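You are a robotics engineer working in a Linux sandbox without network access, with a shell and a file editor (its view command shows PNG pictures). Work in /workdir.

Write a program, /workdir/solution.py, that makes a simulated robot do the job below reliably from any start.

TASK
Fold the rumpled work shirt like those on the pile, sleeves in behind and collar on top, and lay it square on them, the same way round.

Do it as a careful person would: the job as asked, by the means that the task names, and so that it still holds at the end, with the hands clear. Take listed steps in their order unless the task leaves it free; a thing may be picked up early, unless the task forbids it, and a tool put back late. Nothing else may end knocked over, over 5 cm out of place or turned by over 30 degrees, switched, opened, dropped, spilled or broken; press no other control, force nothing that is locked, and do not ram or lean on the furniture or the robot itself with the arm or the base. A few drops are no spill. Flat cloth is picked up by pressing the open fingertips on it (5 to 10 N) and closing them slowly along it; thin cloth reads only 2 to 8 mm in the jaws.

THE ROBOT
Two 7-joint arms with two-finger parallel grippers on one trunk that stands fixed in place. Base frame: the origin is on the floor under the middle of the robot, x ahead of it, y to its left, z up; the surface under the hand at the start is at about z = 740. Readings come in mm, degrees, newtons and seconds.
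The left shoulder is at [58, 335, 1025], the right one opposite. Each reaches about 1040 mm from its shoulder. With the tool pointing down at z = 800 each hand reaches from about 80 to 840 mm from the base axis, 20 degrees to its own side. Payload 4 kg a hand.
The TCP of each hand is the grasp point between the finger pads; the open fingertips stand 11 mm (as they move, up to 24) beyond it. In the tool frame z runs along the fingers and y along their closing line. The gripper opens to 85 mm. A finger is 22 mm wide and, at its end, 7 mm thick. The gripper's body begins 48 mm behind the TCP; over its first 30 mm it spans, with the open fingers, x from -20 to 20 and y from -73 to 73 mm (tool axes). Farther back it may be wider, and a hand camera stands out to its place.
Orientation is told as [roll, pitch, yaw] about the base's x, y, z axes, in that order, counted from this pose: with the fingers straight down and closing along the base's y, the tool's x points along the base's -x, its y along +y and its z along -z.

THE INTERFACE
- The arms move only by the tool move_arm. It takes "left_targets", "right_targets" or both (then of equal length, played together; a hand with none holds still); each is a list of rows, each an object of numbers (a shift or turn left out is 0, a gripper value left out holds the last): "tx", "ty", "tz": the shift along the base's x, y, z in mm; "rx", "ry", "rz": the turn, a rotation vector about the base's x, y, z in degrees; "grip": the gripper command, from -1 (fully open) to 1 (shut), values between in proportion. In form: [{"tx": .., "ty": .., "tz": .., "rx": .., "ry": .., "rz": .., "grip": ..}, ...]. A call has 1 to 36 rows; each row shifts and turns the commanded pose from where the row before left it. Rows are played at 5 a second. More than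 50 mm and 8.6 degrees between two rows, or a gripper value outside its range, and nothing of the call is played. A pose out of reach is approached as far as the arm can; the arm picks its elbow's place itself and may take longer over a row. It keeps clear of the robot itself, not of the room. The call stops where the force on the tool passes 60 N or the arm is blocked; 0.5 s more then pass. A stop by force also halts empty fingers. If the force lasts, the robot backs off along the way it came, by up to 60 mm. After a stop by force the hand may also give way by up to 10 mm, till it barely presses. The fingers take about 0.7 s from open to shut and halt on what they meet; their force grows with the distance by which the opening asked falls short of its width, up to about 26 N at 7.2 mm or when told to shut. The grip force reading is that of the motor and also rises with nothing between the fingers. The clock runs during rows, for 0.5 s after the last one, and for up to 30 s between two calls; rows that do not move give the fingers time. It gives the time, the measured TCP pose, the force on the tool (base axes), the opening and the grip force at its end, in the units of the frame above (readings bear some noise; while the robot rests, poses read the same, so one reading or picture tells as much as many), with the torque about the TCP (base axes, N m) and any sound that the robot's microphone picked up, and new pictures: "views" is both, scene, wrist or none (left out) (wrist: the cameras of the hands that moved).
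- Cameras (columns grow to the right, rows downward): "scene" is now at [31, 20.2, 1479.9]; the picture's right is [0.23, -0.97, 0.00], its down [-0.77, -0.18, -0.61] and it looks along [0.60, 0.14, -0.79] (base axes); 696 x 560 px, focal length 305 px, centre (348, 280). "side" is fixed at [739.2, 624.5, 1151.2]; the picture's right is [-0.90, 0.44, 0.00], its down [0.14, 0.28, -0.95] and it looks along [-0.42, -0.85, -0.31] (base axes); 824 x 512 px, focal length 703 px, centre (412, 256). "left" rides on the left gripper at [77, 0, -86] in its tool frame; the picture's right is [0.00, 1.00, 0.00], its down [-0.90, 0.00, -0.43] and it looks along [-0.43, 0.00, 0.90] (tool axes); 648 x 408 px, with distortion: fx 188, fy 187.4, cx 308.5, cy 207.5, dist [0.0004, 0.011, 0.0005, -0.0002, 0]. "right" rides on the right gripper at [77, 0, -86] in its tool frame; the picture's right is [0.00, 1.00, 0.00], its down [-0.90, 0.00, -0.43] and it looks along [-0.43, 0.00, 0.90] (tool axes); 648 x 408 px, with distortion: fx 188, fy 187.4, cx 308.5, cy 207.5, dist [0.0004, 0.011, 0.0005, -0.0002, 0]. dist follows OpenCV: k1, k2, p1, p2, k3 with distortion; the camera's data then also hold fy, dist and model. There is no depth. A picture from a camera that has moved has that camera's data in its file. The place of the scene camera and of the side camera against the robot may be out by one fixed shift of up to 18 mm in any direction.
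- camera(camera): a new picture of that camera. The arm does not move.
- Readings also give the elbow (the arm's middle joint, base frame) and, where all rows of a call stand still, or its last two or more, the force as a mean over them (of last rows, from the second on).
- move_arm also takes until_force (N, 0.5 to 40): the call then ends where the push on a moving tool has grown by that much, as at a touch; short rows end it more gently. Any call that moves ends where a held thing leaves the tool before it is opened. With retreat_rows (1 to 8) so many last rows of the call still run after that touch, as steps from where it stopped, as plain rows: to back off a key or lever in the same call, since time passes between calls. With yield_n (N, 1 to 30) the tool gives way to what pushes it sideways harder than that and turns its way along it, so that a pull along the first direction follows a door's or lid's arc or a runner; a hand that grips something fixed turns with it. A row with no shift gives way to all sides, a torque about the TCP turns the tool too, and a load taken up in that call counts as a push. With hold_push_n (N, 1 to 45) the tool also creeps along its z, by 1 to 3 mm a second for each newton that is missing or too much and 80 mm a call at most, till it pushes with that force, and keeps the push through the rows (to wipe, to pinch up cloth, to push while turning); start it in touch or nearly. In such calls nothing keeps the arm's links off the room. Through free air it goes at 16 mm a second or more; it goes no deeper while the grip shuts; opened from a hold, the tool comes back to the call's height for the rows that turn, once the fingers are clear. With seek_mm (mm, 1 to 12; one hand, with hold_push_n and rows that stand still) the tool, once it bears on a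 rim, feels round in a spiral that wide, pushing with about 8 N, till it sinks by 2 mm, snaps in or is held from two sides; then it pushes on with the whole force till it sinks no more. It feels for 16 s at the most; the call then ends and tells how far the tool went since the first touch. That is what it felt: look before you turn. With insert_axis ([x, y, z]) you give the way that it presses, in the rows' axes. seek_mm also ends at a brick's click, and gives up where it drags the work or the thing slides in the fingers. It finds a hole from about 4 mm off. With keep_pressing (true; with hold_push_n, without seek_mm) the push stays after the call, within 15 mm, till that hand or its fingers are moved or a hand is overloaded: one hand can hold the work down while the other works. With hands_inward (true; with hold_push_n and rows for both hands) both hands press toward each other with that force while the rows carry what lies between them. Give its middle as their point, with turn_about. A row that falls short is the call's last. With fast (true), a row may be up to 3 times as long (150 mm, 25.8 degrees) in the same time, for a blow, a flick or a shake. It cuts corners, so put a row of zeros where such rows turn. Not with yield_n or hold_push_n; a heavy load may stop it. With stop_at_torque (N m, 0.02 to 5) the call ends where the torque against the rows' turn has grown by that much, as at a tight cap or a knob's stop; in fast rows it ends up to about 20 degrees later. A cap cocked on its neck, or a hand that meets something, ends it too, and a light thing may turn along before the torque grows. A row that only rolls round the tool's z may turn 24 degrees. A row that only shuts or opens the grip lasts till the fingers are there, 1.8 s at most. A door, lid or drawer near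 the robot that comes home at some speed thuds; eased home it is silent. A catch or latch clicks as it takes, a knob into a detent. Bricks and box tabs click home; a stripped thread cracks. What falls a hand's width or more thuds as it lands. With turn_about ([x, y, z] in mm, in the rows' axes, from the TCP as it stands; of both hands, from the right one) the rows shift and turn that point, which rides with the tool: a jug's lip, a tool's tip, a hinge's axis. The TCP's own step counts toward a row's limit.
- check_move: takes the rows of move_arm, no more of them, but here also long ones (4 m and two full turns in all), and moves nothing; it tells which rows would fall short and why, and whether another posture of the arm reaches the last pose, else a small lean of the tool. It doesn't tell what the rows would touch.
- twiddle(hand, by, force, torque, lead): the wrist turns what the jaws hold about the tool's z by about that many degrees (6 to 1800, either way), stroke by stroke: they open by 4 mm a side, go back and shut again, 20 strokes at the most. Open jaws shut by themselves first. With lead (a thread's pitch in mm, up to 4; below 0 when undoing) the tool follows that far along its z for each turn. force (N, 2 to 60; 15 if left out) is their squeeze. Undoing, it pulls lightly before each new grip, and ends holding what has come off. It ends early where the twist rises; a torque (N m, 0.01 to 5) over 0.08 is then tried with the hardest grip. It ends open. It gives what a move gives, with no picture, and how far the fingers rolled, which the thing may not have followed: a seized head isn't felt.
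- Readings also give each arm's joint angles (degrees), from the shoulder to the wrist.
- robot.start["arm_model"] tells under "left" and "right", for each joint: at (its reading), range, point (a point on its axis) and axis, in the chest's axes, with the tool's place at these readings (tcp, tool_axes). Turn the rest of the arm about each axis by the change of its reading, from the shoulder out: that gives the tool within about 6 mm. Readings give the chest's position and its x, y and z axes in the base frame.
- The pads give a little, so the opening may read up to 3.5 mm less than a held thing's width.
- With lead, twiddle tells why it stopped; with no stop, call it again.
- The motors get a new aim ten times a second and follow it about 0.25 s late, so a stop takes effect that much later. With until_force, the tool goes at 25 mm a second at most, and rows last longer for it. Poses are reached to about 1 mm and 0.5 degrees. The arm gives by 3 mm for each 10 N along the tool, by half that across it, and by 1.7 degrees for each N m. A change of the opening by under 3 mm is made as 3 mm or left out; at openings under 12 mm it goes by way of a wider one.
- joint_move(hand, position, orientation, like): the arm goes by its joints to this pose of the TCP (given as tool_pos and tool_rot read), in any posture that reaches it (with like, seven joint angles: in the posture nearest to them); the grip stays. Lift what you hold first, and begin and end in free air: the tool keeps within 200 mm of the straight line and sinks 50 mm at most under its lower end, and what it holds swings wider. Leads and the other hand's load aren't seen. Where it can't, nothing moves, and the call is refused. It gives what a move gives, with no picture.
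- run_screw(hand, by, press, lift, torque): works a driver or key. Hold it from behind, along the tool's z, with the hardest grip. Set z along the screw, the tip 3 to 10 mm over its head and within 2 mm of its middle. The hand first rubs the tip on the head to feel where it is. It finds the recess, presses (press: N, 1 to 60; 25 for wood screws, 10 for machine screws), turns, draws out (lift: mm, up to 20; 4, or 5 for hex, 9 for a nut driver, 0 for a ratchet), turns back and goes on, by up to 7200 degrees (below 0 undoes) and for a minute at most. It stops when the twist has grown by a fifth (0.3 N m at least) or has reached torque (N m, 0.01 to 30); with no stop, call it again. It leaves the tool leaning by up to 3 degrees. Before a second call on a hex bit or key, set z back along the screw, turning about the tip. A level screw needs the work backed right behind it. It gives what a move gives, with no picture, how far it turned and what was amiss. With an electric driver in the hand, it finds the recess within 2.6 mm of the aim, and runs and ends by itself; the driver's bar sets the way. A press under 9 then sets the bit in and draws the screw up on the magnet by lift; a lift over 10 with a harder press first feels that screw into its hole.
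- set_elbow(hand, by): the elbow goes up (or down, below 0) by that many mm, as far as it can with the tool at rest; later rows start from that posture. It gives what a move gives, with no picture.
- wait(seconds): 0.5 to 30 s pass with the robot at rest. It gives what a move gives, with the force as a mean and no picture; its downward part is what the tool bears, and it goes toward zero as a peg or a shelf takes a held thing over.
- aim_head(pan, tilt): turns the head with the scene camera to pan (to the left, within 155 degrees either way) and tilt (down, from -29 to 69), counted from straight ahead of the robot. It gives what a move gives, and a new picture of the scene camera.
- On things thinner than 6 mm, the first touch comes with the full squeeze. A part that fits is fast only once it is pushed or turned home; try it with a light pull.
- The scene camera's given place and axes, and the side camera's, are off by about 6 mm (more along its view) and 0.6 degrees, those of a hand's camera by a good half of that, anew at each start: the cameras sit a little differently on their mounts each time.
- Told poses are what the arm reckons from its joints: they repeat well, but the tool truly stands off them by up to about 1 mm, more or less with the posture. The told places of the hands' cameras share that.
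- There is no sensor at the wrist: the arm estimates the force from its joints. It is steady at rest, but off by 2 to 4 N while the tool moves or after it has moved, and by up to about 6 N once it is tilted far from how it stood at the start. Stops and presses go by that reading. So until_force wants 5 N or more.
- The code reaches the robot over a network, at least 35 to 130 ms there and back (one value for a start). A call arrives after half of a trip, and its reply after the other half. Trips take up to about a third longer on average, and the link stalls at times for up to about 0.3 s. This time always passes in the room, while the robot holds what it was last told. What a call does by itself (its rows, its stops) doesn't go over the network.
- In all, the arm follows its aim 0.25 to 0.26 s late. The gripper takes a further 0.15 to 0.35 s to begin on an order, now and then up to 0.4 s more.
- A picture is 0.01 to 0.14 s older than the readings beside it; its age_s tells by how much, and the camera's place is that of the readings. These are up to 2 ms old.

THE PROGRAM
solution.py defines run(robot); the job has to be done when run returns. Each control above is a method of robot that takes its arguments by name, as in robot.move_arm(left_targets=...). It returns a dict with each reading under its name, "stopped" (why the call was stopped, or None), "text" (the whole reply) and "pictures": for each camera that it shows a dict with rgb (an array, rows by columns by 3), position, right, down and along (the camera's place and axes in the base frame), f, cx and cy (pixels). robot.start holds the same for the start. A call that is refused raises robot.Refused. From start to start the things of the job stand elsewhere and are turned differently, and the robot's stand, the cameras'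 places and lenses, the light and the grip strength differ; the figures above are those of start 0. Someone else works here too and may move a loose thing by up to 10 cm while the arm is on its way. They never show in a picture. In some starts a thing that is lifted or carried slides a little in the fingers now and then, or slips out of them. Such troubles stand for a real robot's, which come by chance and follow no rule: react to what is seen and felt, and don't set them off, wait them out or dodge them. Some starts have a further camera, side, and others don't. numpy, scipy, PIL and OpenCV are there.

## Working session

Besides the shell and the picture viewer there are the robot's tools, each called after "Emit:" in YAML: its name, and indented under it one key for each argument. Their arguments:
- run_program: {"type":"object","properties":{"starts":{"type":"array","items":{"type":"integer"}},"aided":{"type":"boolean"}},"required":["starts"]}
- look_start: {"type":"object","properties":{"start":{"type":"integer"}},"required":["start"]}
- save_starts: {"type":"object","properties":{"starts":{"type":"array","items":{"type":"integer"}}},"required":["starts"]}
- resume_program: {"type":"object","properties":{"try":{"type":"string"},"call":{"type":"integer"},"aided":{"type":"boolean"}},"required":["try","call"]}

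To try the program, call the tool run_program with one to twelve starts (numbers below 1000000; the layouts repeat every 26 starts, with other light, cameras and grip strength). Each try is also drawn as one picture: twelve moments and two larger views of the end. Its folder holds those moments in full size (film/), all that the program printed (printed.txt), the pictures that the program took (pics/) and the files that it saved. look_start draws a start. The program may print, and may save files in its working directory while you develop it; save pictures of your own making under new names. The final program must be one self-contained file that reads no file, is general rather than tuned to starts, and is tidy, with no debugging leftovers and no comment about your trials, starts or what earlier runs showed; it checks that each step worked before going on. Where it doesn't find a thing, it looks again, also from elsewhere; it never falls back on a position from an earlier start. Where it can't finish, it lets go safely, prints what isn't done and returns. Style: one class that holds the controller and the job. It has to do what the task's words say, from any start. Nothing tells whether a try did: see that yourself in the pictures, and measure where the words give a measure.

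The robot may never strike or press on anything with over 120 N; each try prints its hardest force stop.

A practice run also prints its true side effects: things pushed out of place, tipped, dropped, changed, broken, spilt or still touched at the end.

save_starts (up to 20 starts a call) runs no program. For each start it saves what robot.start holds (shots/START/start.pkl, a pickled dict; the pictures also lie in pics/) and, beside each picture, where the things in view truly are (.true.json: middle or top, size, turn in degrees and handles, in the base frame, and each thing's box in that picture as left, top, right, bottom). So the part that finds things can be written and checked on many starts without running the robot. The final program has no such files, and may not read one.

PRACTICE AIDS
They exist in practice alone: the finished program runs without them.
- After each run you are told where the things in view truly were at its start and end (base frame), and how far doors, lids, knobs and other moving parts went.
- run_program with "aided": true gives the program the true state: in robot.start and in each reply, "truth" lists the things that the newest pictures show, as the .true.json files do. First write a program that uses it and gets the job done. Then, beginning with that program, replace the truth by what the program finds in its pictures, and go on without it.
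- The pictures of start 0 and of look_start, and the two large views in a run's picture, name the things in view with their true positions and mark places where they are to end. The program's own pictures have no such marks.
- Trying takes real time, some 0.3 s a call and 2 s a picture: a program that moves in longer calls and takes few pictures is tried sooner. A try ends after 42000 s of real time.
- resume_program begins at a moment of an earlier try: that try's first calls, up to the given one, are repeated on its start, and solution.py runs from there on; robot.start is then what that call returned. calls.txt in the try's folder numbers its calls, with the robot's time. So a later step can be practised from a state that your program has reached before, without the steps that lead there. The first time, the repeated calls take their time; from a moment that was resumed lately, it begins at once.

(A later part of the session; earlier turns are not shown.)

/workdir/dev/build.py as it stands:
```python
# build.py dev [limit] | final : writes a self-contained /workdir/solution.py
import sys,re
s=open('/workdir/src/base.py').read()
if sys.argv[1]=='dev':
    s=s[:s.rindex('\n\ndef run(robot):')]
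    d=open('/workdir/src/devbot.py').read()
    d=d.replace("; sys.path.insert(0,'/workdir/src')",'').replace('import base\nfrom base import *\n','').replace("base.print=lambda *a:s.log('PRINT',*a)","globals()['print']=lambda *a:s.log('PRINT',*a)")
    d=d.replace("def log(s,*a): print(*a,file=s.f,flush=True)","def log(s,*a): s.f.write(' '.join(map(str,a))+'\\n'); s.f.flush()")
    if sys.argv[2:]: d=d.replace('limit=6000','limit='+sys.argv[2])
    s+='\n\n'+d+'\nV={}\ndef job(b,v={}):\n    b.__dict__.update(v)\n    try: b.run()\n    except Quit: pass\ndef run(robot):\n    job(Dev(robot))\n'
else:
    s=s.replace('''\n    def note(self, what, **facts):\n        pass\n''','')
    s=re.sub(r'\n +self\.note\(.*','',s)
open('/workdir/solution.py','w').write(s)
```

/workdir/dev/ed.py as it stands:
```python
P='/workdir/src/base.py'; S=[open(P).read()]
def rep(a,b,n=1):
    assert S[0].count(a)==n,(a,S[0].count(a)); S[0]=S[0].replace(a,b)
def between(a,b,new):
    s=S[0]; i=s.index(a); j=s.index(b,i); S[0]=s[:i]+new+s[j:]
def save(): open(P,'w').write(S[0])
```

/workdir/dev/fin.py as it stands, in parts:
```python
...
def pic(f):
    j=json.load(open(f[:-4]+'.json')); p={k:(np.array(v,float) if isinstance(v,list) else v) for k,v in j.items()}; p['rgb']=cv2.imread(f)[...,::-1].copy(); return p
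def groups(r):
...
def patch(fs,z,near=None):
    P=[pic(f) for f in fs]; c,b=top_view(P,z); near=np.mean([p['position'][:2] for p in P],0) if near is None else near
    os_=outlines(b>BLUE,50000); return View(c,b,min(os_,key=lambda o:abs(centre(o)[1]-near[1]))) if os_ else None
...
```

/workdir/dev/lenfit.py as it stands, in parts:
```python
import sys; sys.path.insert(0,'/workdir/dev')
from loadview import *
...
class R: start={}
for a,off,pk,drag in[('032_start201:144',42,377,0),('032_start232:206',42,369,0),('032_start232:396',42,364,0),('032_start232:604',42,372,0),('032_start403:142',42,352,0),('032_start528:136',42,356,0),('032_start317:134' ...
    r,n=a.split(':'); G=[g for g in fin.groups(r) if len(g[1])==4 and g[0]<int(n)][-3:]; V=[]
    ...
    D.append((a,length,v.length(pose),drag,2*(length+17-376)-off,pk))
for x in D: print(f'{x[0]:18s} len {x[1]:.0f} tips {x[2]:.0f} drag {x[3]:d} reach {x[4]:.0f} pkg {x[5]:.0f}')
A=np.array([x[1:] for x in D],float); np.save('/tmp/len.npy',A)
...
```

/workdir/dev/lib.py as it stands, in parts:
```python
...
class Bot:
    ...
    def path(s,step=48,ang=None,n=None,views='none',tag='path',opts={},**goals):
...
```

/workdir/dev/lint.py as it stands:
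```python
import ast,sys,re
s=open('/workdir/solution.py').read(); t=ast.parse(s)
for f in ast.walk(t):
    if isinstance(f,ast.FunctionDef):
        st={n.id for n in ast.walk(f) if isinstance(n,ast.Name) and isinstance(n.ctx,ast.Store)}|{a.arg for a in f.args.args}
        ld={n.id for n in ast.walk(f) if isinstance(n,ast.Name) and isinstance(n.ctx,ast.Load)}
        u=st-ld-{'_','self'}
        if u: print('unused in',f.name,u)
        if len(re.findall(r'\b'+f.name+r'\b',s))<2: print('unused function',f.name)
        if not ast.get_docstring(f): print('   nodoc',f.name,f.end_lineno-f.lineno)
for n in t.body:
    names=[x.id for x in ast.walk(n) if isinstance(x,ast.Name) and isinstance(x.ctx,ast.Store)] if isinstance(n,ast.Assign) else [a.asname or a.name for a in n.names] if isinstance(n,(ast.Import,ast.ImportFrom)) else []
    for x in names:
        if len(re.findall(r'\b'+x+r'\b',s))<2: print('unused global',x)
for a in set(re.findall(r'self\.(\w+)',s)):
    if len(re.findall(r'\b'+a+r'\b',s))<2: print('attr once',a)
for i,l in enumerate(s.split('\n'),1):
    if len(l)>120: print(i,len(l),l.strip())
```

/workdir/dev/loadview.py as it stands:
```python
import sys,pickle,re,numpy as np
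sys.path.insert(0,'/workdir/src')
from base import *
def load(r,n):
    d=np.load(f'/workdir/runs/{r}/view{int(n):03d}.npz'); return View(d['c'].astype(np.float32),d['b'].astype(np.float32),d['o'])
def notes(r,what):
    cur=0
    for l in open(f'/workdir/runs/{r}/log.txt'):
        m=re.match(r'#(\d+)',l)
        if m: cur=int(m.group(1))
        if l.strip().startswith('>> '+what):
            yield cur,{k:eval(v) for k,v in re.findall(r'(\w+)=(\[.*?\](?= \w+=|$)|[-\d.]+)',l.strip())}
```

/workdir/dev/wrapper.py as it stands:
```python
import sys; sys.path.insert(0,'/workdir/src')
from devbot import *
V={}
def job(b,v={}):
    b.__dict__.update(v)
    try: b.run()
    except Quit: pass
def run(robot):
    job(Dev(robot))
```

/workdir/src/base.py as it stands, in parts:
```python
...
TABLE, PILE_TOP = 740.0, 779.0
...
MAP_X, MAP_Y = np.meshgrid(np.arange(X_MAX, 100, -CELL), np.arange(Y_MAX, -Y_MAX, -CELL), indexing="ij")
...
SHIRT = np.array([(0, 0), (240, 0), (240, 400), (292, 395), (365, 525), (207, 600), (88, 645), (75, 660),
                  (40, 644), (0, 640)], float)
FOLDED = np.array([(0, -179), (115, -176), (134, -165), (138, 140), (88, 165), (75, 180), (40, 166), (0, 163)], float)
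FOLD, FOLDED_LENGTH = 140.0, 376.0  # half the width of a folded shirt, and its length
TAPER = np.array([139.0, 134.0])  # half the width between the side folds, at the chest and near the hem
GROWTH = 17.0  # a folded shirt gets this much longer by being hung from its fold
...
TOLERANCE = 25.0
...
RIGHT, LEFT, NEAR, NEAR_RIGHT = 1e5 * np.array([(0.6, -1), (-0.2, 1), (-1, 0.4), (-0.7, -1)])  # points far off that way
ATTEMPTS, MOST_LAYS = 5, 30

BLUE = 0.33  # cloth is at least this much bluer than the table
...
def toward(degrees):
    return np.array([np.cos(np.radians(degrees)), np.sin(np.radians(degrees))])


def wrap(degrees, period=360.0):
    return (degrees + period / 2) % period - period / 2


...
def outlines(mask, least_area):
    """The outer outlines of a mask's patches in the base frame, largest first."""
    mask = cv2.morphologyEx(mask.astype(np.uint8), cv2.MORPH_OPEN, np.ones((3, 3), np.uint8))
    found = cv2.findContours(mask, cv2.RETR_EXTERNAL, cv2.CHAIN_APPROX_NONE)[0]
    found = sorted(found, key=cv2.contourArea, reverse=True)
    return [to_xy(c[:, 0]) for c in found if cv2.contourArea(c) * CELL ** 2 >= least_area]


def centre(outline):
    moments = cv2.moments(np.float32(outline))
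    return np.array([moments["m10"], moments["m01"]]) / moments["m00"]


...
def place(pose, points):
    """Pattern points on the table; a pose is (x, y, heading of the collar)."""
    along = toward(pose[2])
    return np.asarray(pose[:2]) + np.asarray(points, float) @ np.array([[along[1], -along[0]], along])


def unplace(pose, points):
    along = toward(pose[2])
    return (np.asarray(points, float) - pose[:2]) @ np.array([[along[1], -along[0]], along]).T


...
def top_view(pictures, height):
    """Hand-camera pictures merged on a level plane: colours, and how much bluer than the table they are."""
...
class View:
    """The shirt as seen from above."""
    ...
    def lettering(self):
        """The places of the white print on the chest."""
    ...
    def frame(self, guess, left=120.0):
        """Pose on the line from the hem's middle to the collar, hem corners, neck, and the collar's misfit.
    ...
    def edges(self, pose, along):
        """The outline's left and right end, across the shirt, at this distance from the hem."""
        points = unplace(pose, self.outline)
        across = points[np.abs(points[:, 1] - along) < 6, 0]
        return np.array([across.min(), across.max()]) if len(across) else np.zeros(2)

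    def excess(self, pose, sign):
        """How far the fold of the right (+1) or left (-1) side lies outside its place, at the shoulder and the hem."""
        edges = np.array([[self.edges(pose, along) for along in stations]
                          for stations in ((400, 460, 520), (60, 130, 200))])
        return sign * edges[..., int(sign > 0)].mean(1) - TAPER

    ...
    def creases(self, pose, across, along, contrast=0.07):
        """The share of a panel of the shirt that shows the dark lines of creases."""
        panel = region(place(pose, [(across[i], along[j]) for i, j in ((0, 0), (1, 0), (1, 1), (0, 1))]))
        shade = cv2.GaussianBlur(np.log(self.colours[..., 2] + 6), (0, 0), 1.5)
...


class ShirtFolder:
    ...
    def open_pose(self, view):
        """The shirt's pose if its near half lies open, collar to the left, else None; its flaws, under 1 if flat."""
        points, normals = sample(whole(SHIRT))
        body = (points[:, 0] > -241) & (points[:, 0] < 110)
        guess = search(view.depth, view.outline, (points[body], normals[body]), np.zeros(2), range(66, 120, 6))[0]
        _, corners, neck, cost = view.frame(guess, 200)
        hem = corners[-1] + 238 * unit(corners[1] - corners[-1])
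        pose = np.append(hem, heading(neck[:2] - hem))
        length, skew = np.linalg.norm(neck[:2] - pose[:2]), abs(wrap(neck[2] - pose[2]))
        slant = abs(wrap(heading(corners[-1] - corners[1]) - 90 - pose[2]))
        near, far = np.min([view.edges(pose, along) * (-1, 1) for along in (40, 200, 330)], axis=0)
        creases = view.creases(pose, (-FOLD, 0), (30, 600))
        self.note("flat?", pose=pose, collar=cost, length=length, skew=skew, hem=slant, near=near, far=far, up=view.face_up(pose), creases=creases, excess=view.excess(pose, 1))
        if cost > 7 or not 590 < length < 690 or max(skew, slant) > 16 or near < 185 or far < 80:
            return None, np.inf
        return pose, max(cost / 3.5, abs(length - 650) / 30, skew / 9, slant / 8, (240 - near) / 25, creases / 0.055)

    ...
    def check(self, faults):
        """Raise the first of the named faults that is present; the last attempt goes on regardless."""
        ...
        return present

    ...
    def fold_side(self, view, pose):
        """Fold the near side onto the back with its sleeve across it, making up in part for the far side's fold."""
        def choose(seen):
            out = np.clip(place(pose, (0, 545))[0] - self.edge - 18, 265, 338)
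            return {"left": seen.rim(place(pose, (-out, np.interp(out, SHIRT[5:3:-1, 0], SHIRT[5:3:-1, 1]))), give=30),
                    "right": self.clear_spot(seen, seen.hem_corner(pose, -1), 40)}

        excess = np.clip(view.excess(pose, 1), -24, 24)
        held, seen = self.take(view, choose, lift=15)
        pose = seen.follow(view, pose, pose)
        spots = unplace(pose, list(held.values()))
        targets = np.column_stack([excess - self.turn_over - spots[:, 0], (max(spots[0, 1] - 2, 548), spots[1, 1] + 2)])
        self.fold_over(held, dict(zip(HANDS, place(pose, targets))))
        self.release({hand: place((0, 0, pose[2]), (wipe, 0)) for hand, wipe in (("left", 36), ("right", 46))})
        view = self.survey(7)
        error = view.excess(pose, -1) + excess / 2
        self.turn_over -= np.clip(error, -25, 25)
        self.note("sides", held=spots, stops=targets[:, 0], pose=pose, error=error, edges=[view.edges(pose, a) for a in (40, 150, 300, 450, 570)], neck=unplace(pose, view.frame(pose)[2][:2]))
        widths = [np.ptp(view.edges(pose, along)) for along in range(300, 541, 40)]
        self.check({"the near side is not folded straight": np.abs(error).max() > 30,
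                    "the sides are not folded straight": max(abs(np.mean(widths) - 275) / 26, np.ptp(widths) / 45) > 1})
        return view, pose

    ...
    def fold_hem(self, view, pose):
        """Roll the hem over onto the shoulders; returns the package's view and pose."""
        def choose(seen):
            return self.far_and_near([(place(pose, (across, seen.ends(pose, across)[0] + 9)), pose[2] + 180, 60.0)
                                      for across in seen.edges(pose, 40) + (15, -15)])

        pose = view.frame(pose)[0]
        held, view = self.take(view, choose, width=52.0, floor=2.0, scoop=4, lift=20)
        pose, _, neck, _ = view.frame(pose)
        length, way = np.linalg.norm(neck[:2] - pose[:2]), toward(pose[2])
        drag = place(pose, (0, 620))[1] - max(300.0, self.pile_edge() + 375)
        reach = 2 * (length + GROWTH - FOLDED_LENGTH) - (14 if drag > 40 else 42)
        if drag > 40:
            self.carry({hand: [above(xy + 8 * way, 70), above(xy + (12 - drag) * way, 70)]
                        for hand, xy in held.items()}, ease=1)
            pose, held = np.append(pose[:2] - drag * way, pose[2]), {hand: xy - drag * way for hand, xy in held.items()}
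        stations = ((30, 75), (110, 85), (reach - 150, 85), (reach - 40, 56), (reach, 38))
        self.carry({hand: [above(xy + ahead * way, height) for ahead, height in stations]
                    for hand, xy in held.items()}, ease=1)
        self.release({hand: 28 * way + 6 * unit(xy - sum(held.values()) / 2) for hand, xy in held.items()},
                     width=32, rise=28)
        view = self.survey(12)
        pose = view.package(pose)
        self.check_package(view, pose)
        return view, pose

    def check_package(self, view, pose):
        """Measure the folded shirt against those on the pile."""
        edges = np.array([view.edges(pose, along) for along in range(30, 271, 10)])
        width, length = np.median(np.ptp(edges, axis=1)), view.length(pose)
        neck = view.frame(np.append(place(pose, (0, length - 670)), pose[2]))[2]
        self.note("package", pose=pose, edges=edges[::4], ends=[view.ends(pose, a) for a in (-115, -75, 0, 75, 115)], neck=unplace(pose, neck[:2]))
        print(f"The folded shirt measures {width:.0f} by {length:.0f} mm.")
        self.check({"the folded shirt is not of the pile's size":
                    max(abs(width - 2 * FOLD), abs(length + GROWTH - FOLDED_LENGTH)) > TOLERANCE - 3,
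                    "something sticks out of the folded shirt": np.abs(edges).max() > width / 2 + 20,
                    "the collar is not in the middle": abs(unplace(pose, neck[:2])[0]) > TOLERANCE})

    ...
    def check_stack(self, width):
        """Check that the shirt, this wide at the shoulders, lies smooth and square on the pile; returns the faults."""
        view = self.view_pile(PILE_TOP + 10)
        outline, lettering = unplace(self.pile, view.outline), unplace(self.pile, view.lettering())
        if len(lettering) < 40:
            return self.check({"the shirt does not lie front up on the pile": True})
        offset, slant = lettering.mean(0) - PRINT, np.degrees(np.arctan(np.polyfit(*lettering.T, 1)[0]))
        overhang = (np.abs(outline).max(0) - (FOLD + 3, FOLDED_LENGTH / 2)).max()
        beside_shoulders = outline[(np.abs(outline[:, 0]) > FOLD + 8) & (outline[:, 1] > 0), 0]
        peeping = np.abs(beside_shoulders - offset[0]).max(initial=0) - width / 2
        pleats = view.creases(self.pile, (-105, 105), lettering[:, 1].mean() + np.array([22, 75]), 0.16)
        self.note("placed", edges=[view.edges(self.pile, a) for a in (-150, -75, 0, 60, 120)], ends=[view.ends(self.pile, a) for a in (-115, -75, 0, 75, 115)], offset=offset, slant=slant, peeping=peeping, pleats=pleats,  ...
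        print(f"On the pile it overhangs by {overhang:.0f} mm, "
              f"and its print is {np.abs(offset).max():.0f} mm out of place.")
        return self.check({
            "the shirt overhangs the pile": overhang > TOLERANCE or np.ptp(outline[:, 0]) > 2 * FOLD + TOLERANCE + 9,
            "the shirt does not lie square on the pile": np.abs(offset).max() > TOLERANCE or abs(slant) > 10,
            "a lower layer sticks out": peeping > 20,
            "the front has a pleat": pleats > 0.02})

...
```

```bash
cd /workdir && cat > dev/widfit.py <<'E'
import sys; sys.path.insert(0,'/workdir/dev')
from loadview import *
import fin,glob,os,pickle
class R: start={}
D=[]
def feats(v,pose):
    neck=v.frame(pose,200)[2]; return [np.linalg.norm(neck[:2]-pose[:2]),-v.edges(pose,300)[0],-unplace(pose,v.outline)[:,0].min(),v.creases(pose,(-240,0),(30,600)),*v.excess(pose,1)]
for d in sorted(glob.glob('runs/031_*')):
    r=os.path.basename(d)
    for n,k in list(notes(r,'sides'))[:1]:
        m,f=[x for x in notes(r,'flat?') if x[0]<n][-1]; v=load(r,m); w=[np.ptp(e) for e in k['edges'][2:4]]
        D.append((r,*feats(v,np.array(f['pose'])),*k['error'],np.mean(w)))
for a in['032_start201:144','032_start232:206','032_start232:396','032_start232:604','032_start403:142','032_start528:136','032_start317:134','032_start660:138']:
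    r,n=a.split(':'); G=[g for g in fin.groups(r) if len(g[1])==4 and g[0]<int(n)][-3:]; V=[]
    for (m,fs),z in zip(G[:2],(4,7)):
        P=[fin.pic(f) for f in fs]; c,b=top_view(P,TABLE+z); mid=np.mean([p['position'][1] for p in P])
        V.append(View(c,b,min(outlines((b>BLUE)&(MAP_Y>mid-372),50000),key=lambda o:abs(centre(o)[1]-mid))))
    pose=ShirtFolder(R).open_pose(V[0])[0]; e=V[1].excess(pose,-1)+V[0].excess(pose,1)/2
    D.append((a,*feats(V[0],pose),*e,np.mean([np.ptp(V[1].edges(pose,x)) for x in(300,450)])))
print('run len near300 tip creases exS exH | errS errH width')
for x in sorted(D,key=lambda x:x[1]): print(f'{x[0]:18s}',*[f'{y:6.0f}' if abs(y)>.5 or i!=3 else f'{y:6.3f}' for i,y in enumerate(x[1:])])
A=np.array([x[1:] for x in D])
for t,name in((6,'errS'),(7,'errH'),(8,'width')):
    print(name,'mean',A[:,t].mean().round(1),'sd',A[:,t].std().round(1),'corr',[round(np.corrcoef(A[:,i],A[:,t])[0,1],2) for i in range(6)])
X=np.column_stack([np.ones(len(A)),A[:,0]-660,A[:,2]-360,A[:,4]]); 
for cols in([0,1],[0,2],[0,1,2],[0,1,3],[0,1,2,3]):
  for t in(6,8):
    c=np.linalg.lstsq(X[:,cols],A[:,t],rcond=None)[0]; print(cols,t,c.round(2),np.std(X[:,cols]@c-A[:,t]).round(1))
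E
python dev/widfit.py
```

```text
run len near300 tip creases exS exH | errS errH width
032_start232:604      638    237    338  0.045      5     -6     19     11    298
031_start45           650    247    347  0.040      3     -1      6     -3    281
032_start201:144      650    246    337  0.043      9     14     12     20    288
032_start232:396      653    244    367  0.022     -8      3    -12     -5    262
031_start30           654    240    354  0.030      6      7    -13     -8    265
031_start39           655    237    324  0.037      7     -1     -0     -7    275
032_start232:206      656    248    361  0.026     -1    -11     -7      3    259
032_start317:134      657    241    324  0.019     -0      7      3     -1    277
031_start83           659    233    337  0.046     -9    -15      5     -5    270
032_start660:138      661    242    354  0.021     -3      9     -4     -1    271
031_start49           665    250    375  0.010     -4     -7     -6     -3    264
032_start403:142      666    250    348  0.004    -13     -8     -8    -10    254
031_start66           666    242    369  0.012     -8     -4      0      4    272
031_start43           666    237    342  0.006     -2      6     -6    -12    262
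031_start41           668    240    364  0.008     -6     -4     -8     -7    258
031_start33           668    244    340  0.009     -3    -10     -1     -8    269
031_start26           669    246    378  0.011    -10     -5     -5     -1    261
031_start42           669    239    337  0.013     -3     -1     12     14    277
032_start528:136      673    245    341  0.008     -4     -7     12      8    277
errS mean 0.0 sd 8.8 corr [np.float64(-0.26), np.float64(-0.23), np.float64(-0.57), np.float64(0.41), np.float64(0.36), np.float64(-0.05)]
errH mean -0.6 sd 8.3 corr [np.float64(-0.23), np.float64(0.08), np.float64(-0.15), np.float64(0.3), np.float64(0.32), np.float64(0.17)]
width mean 270.7 sd 10.7 corr [np.float64(-0.56), np.float64(-0.28), np.float64(-0.56), np.float64(0.61), np.float64(0.64), np.float64(0.24)]
[0, 1] 6 [ 0.07 -0.27] 8.5
[0, 1] 8 [270.78  -0.69] 8.9
[0, 2] 6 [-3.34 -0.32] 7.3
[0, 2] 8 [266.64  -0.38] 8.9
[0, 1, 2] 6 [-3.13 -0.13 -0.3 ] 7.2
[0, 1, 2] 8 [267.58  -0.55  -0.3 ] 7.6
[0, 1, 3] 6 [ 1.12 -0.06  0.47] 8.2
[0, 1, 3] 8 [272.68  -0.31   0.86] 7.9
[0, 1, 2, 3] 6 [-3.05 -0.12 -0.3   0.02] 7.2
[0, 1, 2, 3] 8 [ 2.6946e+02 -3.6000e-01 -2.3000e-01  5.1000e-01] 7.3
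```

```bash
cd /workdir && cat > /tmp/e3.py <<'E'
import sys; sys.path.insert(0,'/workdir/dev')
from ed import *
rep("FOLD, FOLDED_LENGTH = 140.0, 376.0","FOLD, FOLDED_LENGTH = 140.0, 372.0")
rep("ATTEMPTS, MOST_LAYS = 5, 30","ATTEMPTS, MOST_LAYS = 4, 30")
rep("abs(length - 650) / 30","abs(length - 665) / 21")
rep("abs(np.mean(widths) - 275) / 26","abs(np.mean(widths) - 272) / 22")
rep('''        length, way = np.linalg.norm(neck[:2] - pose[:2]), toward(pose[2])
''','''        length = (np.linalg.norm(neck[:2] - pose[:2]) + SHIRT[:, 1].max()) / 2  # slack makes it measure short
        way = toward(pose[2])
''')
rep("(14 if drag > 40 else 42)","(13 if drag > 40 else 36)")
rep('''        self.check({"the folded shirt is not of the pile's size":
                    max(abs(width - 2 * FOLD), abs(length + GROWTH - FOLDED_LENGTH)) > TOLERANCE - 3,
''','''        sized = -TOLERANCE < width - 2 * FOLD < 18 and abs(length + GROWTH - FOLDED_LENGTH) < 19
        self.check({"the folded shirt is not of the pile's size": not sized,
''')
rep('''        pleats = view.creases(self.pile, (-105, 105), lettering[:, 1].mean() + np.array([22, 75]), 0.16)
''','''        chest = lettering[:, 1].mean()
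        pleats = max(view.creases(self.pile, (-105, 105), (chest + 22, chest + 75), 0.16) / 0.02,
                     view.creases(self.pile, (-90, 90), (-140, chest - 22), 0.12) / 0.035)
        collar = view.frame(np.append(place(self.pile, (0, chest - 472)), self.pile[2]), 100)[2]
''')
rep('''            "a lower layer sticks out": peeping > 20,
            "the front has a pleat": pleats > 0.02})''','''            "a lower layer sticks out": peeping > 24,
            "the collar is askew": abs(wrap(collar[2] - self.pile[2])) > 8.5,
            "the front has a pleat": pleats > 1})''')
save()
E
python /tmp/e3.py && cat > /tmp/chk3.py <<'E'
import sys,pickle; sys.path.insert(0,'/workdir/dev')
from loadview import *
import base; base.print=lambda *a:None
class R: start={}
W={'032_start201:144':280,'032_start232:206':282,'032_start232:396':260,'032_start232:604':296,'032_start403:142':256,'032_start528:136':282,'032_start317:134':278,'032_start660:138':273}
for a,c,b,o,p in pickle.load(open('/tmp/placed.pkl','rb')):
    v=View(c.astype(np.float32),b.astype(np.float32),o); s=ShirtFolder(R); s.pile=p; s.view_pile=lambda h:v; s.attempts=9; K={}; s.note=lambda w,**k:K.update(k)
    r,n=a.split(':'); w=W.get(a) or np.ptp([x for x in notes(r,'package') if x[0]<int(n)][-1][1]['edges'][-1])
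    f=s.check_stack(w); print(f"{a:18s} peep {K['peeping']:5.0f} pleats {K['pleats']:.2f}",f)
E
python /tmp/chk3.py; python - <<'E'
import numpy as np
A=np.load('/tmp/len.npy'); new=A[:,0]+660+2*(17-372)-np.where(A[:,2]>0,13,36); p=A[:,4]-0.62*(new-A[:,3]); print(np.sort(p.round()),p.mean())
E
```

```text
028_start18:104    peep    19 pleats 1.54 ['the front has a pleat']
028_start21:119    peep    -9 pleats 2.47 ['the shirt does not lie square on the pile', 'the front has a pleat']
028_start22:133    peep    10 pleats 0.25 []
028_start25:114    peep  -130 pleats 1.44 ['the front has a pleat']
028_start8:106     peep     4 pleats 2.58 ['the shirt does not lie square on the pile', 'the front has a pleat']
029_start124:120   peep    21 pleats 0.01 []
029_start28:121    peep  -136 pleats 0.00 []
029_start35:114    peep    31 pleats 0.00 ['a lower layer sticks out']
029_start70:115    peep    13 pleats 0.00 []
029_start77:104    peep  -141 pleats 0.29 []
030_start110:173   peep    10 pleats 0.54 ['the shirt overhangs the pile']
030_start125:117   peep    -2 pleats 4.72 ['the collar is askew', 'the front has a pleat']
030_start142:164   peep    -3 pleats 0.00 []
030_start55:158    peep  -137 pleats 1.57 ['the front has a pleat']
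030_start62:142    peep    16 pleats 0.01 []
031_start26:121    peep  -130 pleats 0.00 []
031_start30:115    peep    16 pleats 0.00 []
031_start33:116    peep  -144 pleats 0.00 []
031_start39:163    peep     3 pleats 0.00 []
031_start41:111    peep  -134 pleats 1.32 ['the front has a pleat']
031_start42:122    peep     4 pleats 0.45 []
031_start43:114    peep     2 pleats 0.00 []
031_start45:112    peep    11 pleats 0.00 []
031_start49:115    peep     2 pleats 0.00 []
031_start66:120    peep    18 pleats 0.00 []
031_start83:141    peep    -3 pleats 0.00 []
032_start201:144   peep    19 pleats 0.00 []
032_start232:206   peep    21 pleats 0.00 []
032_start232:396   peep    27 pleats 0.78 ['a lower layer sticks out']
032_start232:604   peep    16 pleats 1.35 ['the collar is askew', 'the front has a pleat']
032_start403:142   peep  -128 pleats 0.05 []
032_start528:136   peep    19 pleats 0.00 []
032_start317:134   peep  -139 pleats 0.00 []
032_start660:138   peep     9 pleats 0.00 []
[345. 345. 345. 347. 347. 347. 349. 351. 351. 352. 352. 352. 353. 353.
 353. 353. 353. 354. 354. 355. 355. 355. 356. 357. 358. 360. 362. 362.
 369.] 353.2547448456248
```

```bash
cd /workdir && cp dev/wrapper.py solution.py && (timeout 500 python dev/mock2.py 2>&1 | cut -c1-170 | grep -E "^==|Error|Trace|SETB" | head -40); for i in 1 3 6 8 10 18 22 21 5 11 25 20; do grep PRINT /tmp/mock_start$i/log.txt | tail -3 | tr '\n' ' '; echo; done; python dev/build.py final && cp src/base.py dev/base_033.py && cp solution.py dev/final_033.py && python dev/lint.py | grep -v nodoc; grep -c note solution.py
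```

```text
== 1 t 1069 middle 0
== 3 t 1087 middle 0
== 6 t 1064 middle 0
== 8 t 1096 middle 0
== 10 t 1060 middle 202
== 18 t 1074 middle 235
== 22 t 1060 middle 0
== 21 t 1072 middle 0
== 5 t 1041 middle 202
== 11 t 1080 middle 33
== 25 t 1033 middle 166
== 20 t 1056 middle 0
PRINT Attempt 3 did not work out: the shirt would not lie flat. PRINT Attempt 4 did not work out: the shirt would not lie flat. PRINT Not done: the shirt is not folded and stacked (the shirt would not lie flat). 
PRINT Attempt 3 did not work out: the shirt would not lie flat. PRINT Attempt 4 did not work out: the shirt would not lie flat. PRINT Not done: the shirt is not folded and stacked (the shirt would not lie flat). 
PRINT Attempt 3 did not work out: the shirt would not lie flat. PRINT Attempt 4 did not work out: the shirt would not lie flat. PRINT Not done: the shirt is not folded and stacked (the shirt would not lie flat). 
PRINT Attempt 3 did not work out: the shirt would not lie flat. PRINT Attempt 4 did not work out: the shirt would not lie flat. PRINT Not done: the shirt is not folded and stacked (the shirt would not lie flat). 
PRINT Attempt 3 did not work out: the shirt would not lie flat. PRINT Attempt 4 did not work out: the shirt would not lie flat. PRINT Not done: the shirt is not folded and stacked (the shirt would not lie flat). 
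PRINT Attempt 3 did not work out: the shirt would not lie flat. PRINT Attempt 4 did not work out: the shirt would not lie flat. PRINT Not done: the shirt is not folded and stacked (the shirt would not lie flat). 
PRINT Attempt 3 did not work out: the shirt would not lie flat. PRINT Attempt 4 did not work out: the shirt would not lie flat. PRINT Not done: the shirt is not folded and stacked (the shirt would not lie flat). 
PRINT Attempt 3 did not work out: the shirt would not lie flat. PRINT Attempt 4 did not work out: the shirt would not lie flat. PRINT Not done: the shirt is not folded and stacked (the shirt would not lie flat). 
PRINT Attempt 3 did not work out: the shirt would not lie flat. PRINT Attempt 4 did not work out: the shirt would not lie flat. PRINT Not done: the shirt is not folded and stacked (the shirt would not lie flat). 
PRINT Attempt 3 did not work out: the shirt would not lie flat. PRINT Attempt 4 did not work out: the shirt would not lie flat. PRINT Not done: the shirt is not folded and stacked (the shirt would not lie flat). 
PRINT Attempt 3 did not work out: the shirt would not lie flat. PRINT Attempt 4 did not work out: the shirt would not lie flat. PRINT Not done: the shirt is not folded and stacked (the shirt would not lie flat). 
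PRINT Attempt 3 did not work out: the shirt would not lie flat. PRINT Attempt 4 did not work out: the shirt would not lie flat. PRINT Not done: the shirt is not folded and stacked (the shirt would not lie flat). 
0
```

```bash
cd /workdir && grep "flat?" /tmp/mock_start1/log.txt | sed -n 1,5p | cut -c1-220; cat dev/dry.py | head -70
```

```text
   >> flat? pose=[790.7, -118.0, 111.9] collar=15.0 length=622.8 skew=4.8 hem=1.2 near=-0.0 far=-77.6 up=0.0 creases=0.0 excess=[-139.0, -193.6]
   >> flat? pose=[850.0, -344.0, 118.7] collar=0.6 length=680.7 skew=20.1 hem=151.3 near=20.7 far=25.0 up=0.0 creases=0.0 excess=[108.6, -61.9]
   >> flat? pose=[674.0, -320.0, 89.8] collar=0.634 length=640.5 skew=0.147 hem=0.225 near=238.2 far=240.7 up=1.0 creases=0.0 excess=[117.2, 107.5]
   >> flat? pose=[674.0, -320.0, 89.8] collar=1.3 length=640.3 skew=0.083 hem=0.166 near=238.1 far=123.9 up=0.0 creases=0.0 excess=[1.7, -5.7]
   >> flat? pose=[798.0, -320.0, 100.8] collar=5.4 length=651.7 skew=10.7 hem=10.8 near=198.5 far=8.6 up=0.0 creases=0.0 excess=[-32.4, -103.7]
import sys; sys.path[:0]=['/workdir/src']
from devbot import *
import base,os
LAY={1:(322,392,(676,-653,8)),3:(362,442,(688,-643,-11)),6:(270,242,(572,-747,16)),8:(220,392,(534,-698,17)),10:(270,940,(540,-139,7)),18:(322,880,(599,-58,-2)),22:(366,342,(640,-737,-10)),21:(268,342,(624,-582,14)),5:(220,792,(503,-158,-16)),11:(220,442,(457,-483,10)),25:(270,742,(573,-236,22)),20:(318,292,(612,-725,-8))}
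class D(Dev):
    def draw(s,poly,text=None):
        m=region(poly); c=np.full(m.shape+(3,),110,np.float32); c[m]=(55,95,150); b=m*np.float32(1)
        if text is not None:
            t=region(text); c[t]=200; b[t]=0
        return View(c,b,outlines(m,100)[0])
    def survey(s,*a):
        s.scan({"left": s.middle + 210, "right": s.middle - 210}); s.k+=1+(s.k==4); P=(s.axis,s.middle-332,90); S=whole(SHIRT); x=s.edge+270
        box=lambda x0,x1,y0,y1:[(x0,y0),(x1,y0),(x1,y1),(x0,y1)]
        if s.k<=2: return s.draw(np.array([(x,s.middle-90)+125*toward(a) for a in range(0,360,20)]))
        if s.k==3:
            far=min(s.edge+530,850); h=np.array([far,s.middle-360]); p=np.array([0,0,139.]); p[:2]=h-place(p,(-240,0))
            return s.draw(place(p,np.vstack([SHIRT[1:]*[-1,1],SHIRT[:4:-1],[(300,480)]])))
        S[:,0]=np.minimum(S[:,0],255)
        if s.k==4: return s.draw(place(P,S),place(P,box(-60,60,460,480)))
        if s.k==6: S[:,0]=np.minimum(S[:,0],np.where(S[:,1]<10,120,FOLD))
        if s.k>=7: w=np.where((S[:,1]<10)&(s.k==7),118,FOLD); S[:,0]=np.clip(S[:,0],-w,w)
        if s.k==8:
            S[:,1]=np.maximum(S[:,1],316); e=place(s.pile,whole(FOLDED))[:,1].max()
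            P=(s.axis,min(s.middle-332,max(300,e+375)-620),90)
        return s.draw(place(P,S))
    def find_workspace(s): s.scan({"left": 290, "right": -290}); s.locate_pile()
    def shirt_in(s,c,b): x,y=s.edge+310,min(s.middle-170,170)+130; return s.draw(np.array([(x,y),(x-60,y+300),(x+60,y+300)]))
    def view_pile(s,*a):
        y=s.pile[1]
        s.park("left",y+560)
        s.scan({"right": max(y, -640.0)}); return s.draw(place(s.pile,whole(FOLDED)),place(s.pile,[(-60,0),(60,0),(60,20),(-60,20)]))
    def dump(s,v): pass
    def check_hold(s): pass
    def hold(s): return 8
    def call(s,control,**k):
        if 'views' in k: k['views']='none'
        if control=='camera': return {'pictures':{'right':None}}
        r=dict(super().call(control,**k)); r['pictures']={'left':None,'right':None}
        s.log('        J',*[np.round(s.state[h+'_joint angles']).astype(int).tolist() for h in HANDS],'swivel',*[round(s.swivel(h)) for h in HANDS])
        open('texts.txt','a').write(f"#{s.n}\n{r['text']}\n")
        return r
    def setup(b,i):
        base.top_view=lambda *a:(0,MAP_X*0)
        b.k=0; b.edge,left,pile=LAY[i]; b.pile=np.array(pile,float)
        right=place(b.pile,whole(FOLDED))[:,1].max()+8; b.room=left-right
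        b.middle=float(np.clip(100,min(right+380,(left+right)/2),max(left-380,(left+right)/2))); b.axis=float(max(b.edge+355,595)); b.want=int(os.environ.get('C',1))
```

```bash
cd /workdir && sed -i 's/S=whole(SHIRT); x=s.edge+270/S=whole(SHIRT)*[1,1.03]; x=s.edge+270/; s/np.maximum(S\[:,1\],316)/np.maximum(S[:,1],326)/' dev/dry.py && cp dev/wrapper.py solution.py && (timeout 500 python dev/mock2.py 2>&1 | cut -c1-170 | grep -E "^==|Error|Trace|SETB" | tr '\n' ' '); echo; for i in 1 3 6 8 10 18 22 21 5 11 25 20; do grep PRINT /tmp/mock_start$i/log.txt | tail -3 | tr '\n' ' '; echo; done; python dev/build.py final && cmp solution.py dev/final_033.py && echo final-in-place
```

```text
== 1 t 262 middle 12 == 3 t 265 middle 62 == 6 t 267 middle -138 == 8 t 264 middle 12 == 10 t 224 middle 403 == 18 t 224 middle 470 == 22 t 275 middle -38 == 21 t 256 middle -32 == 5 t 221 middle 404 == 11 t 214 middle 64 == 25 t 227 middle 332 == 20 t 269 middle -88 
PRINT The folded shirt measures 280 by 352 mm. PRINT On the pile it overhangs by -5 mm, and its print is 10 mm out of place. PRINT The shirt lies folded on the pile. 
PRINT The folded shirt measures 280 by 352 mm. PRINT On the pile it overhangs by -4 mm, and its print is 11 mm out of place. PRINT The shirt lies folded on the pile. 
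PRINT The folded shirt measures 280 by 352 mm. PRINT On the pile it overhangs by -5 mm, and its print is 11 mm out of place. PRINT The shirt lies folded on the pile. 
PRINT The folded shirt measures 280 by 352 mm. PRINT On the pile it overhangs by -4 mm, and its print is 10 mm out of place. PRINT The shirt lies folded on the pile. 
PRINT The folded shirt measures 280 by 352 mm. PRINT On the pile it overhangs by -4 mm, and its print is 10 mm out of place. PRINT The shirt lies folded on the pile. 
PRINT The folded shirt measures 280 by 352 mm. PRINT On the pile it overhangs by -4 mm, and its print is 10 mm out of place. PRINT The shirt lies folded on the pile. 
PRINT The folded shirt measures 280 by 352 mm. PRINT On the pile it overhangs by -4 mm, and its print is 9 mm out of place. PRINT The shirt lies folded on the pile. 
PRINT The folded shirt measures 280 by 352 mm. PRINT On the pile it overhangs by -4 mm, and its print is 11 mm out of place. PRINT The shirt lies folded on the pile. 
PRINT The folded shirt measures 280 by 352 mm. PRINT On the pile it overhangs by -4 mm, and its print is 9 mm out of place. PRINT The shirt lies folded on the pile. 
PRINT The folded shirt measures 280 by 352 mm. PRINT On the pile it overhangs by -4 mm, and its print is 10 mm out of place. PRINT The shirt lies folded on the pile. 
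PRINT The folded shirt measures 280 by 350 mm. PRINT On the pile it overhangs by -5 mm, and its print is 11 mm out of place. PRINT The shirt lies folded on the pile. 
PRINT The folded shirt measures 280 by 352 mm. PRINT On the pile it overhangs by -4 mm, and its print is 10 mm out of place. PRINT The shirt lies folded on the pile. 
final-in-place
```

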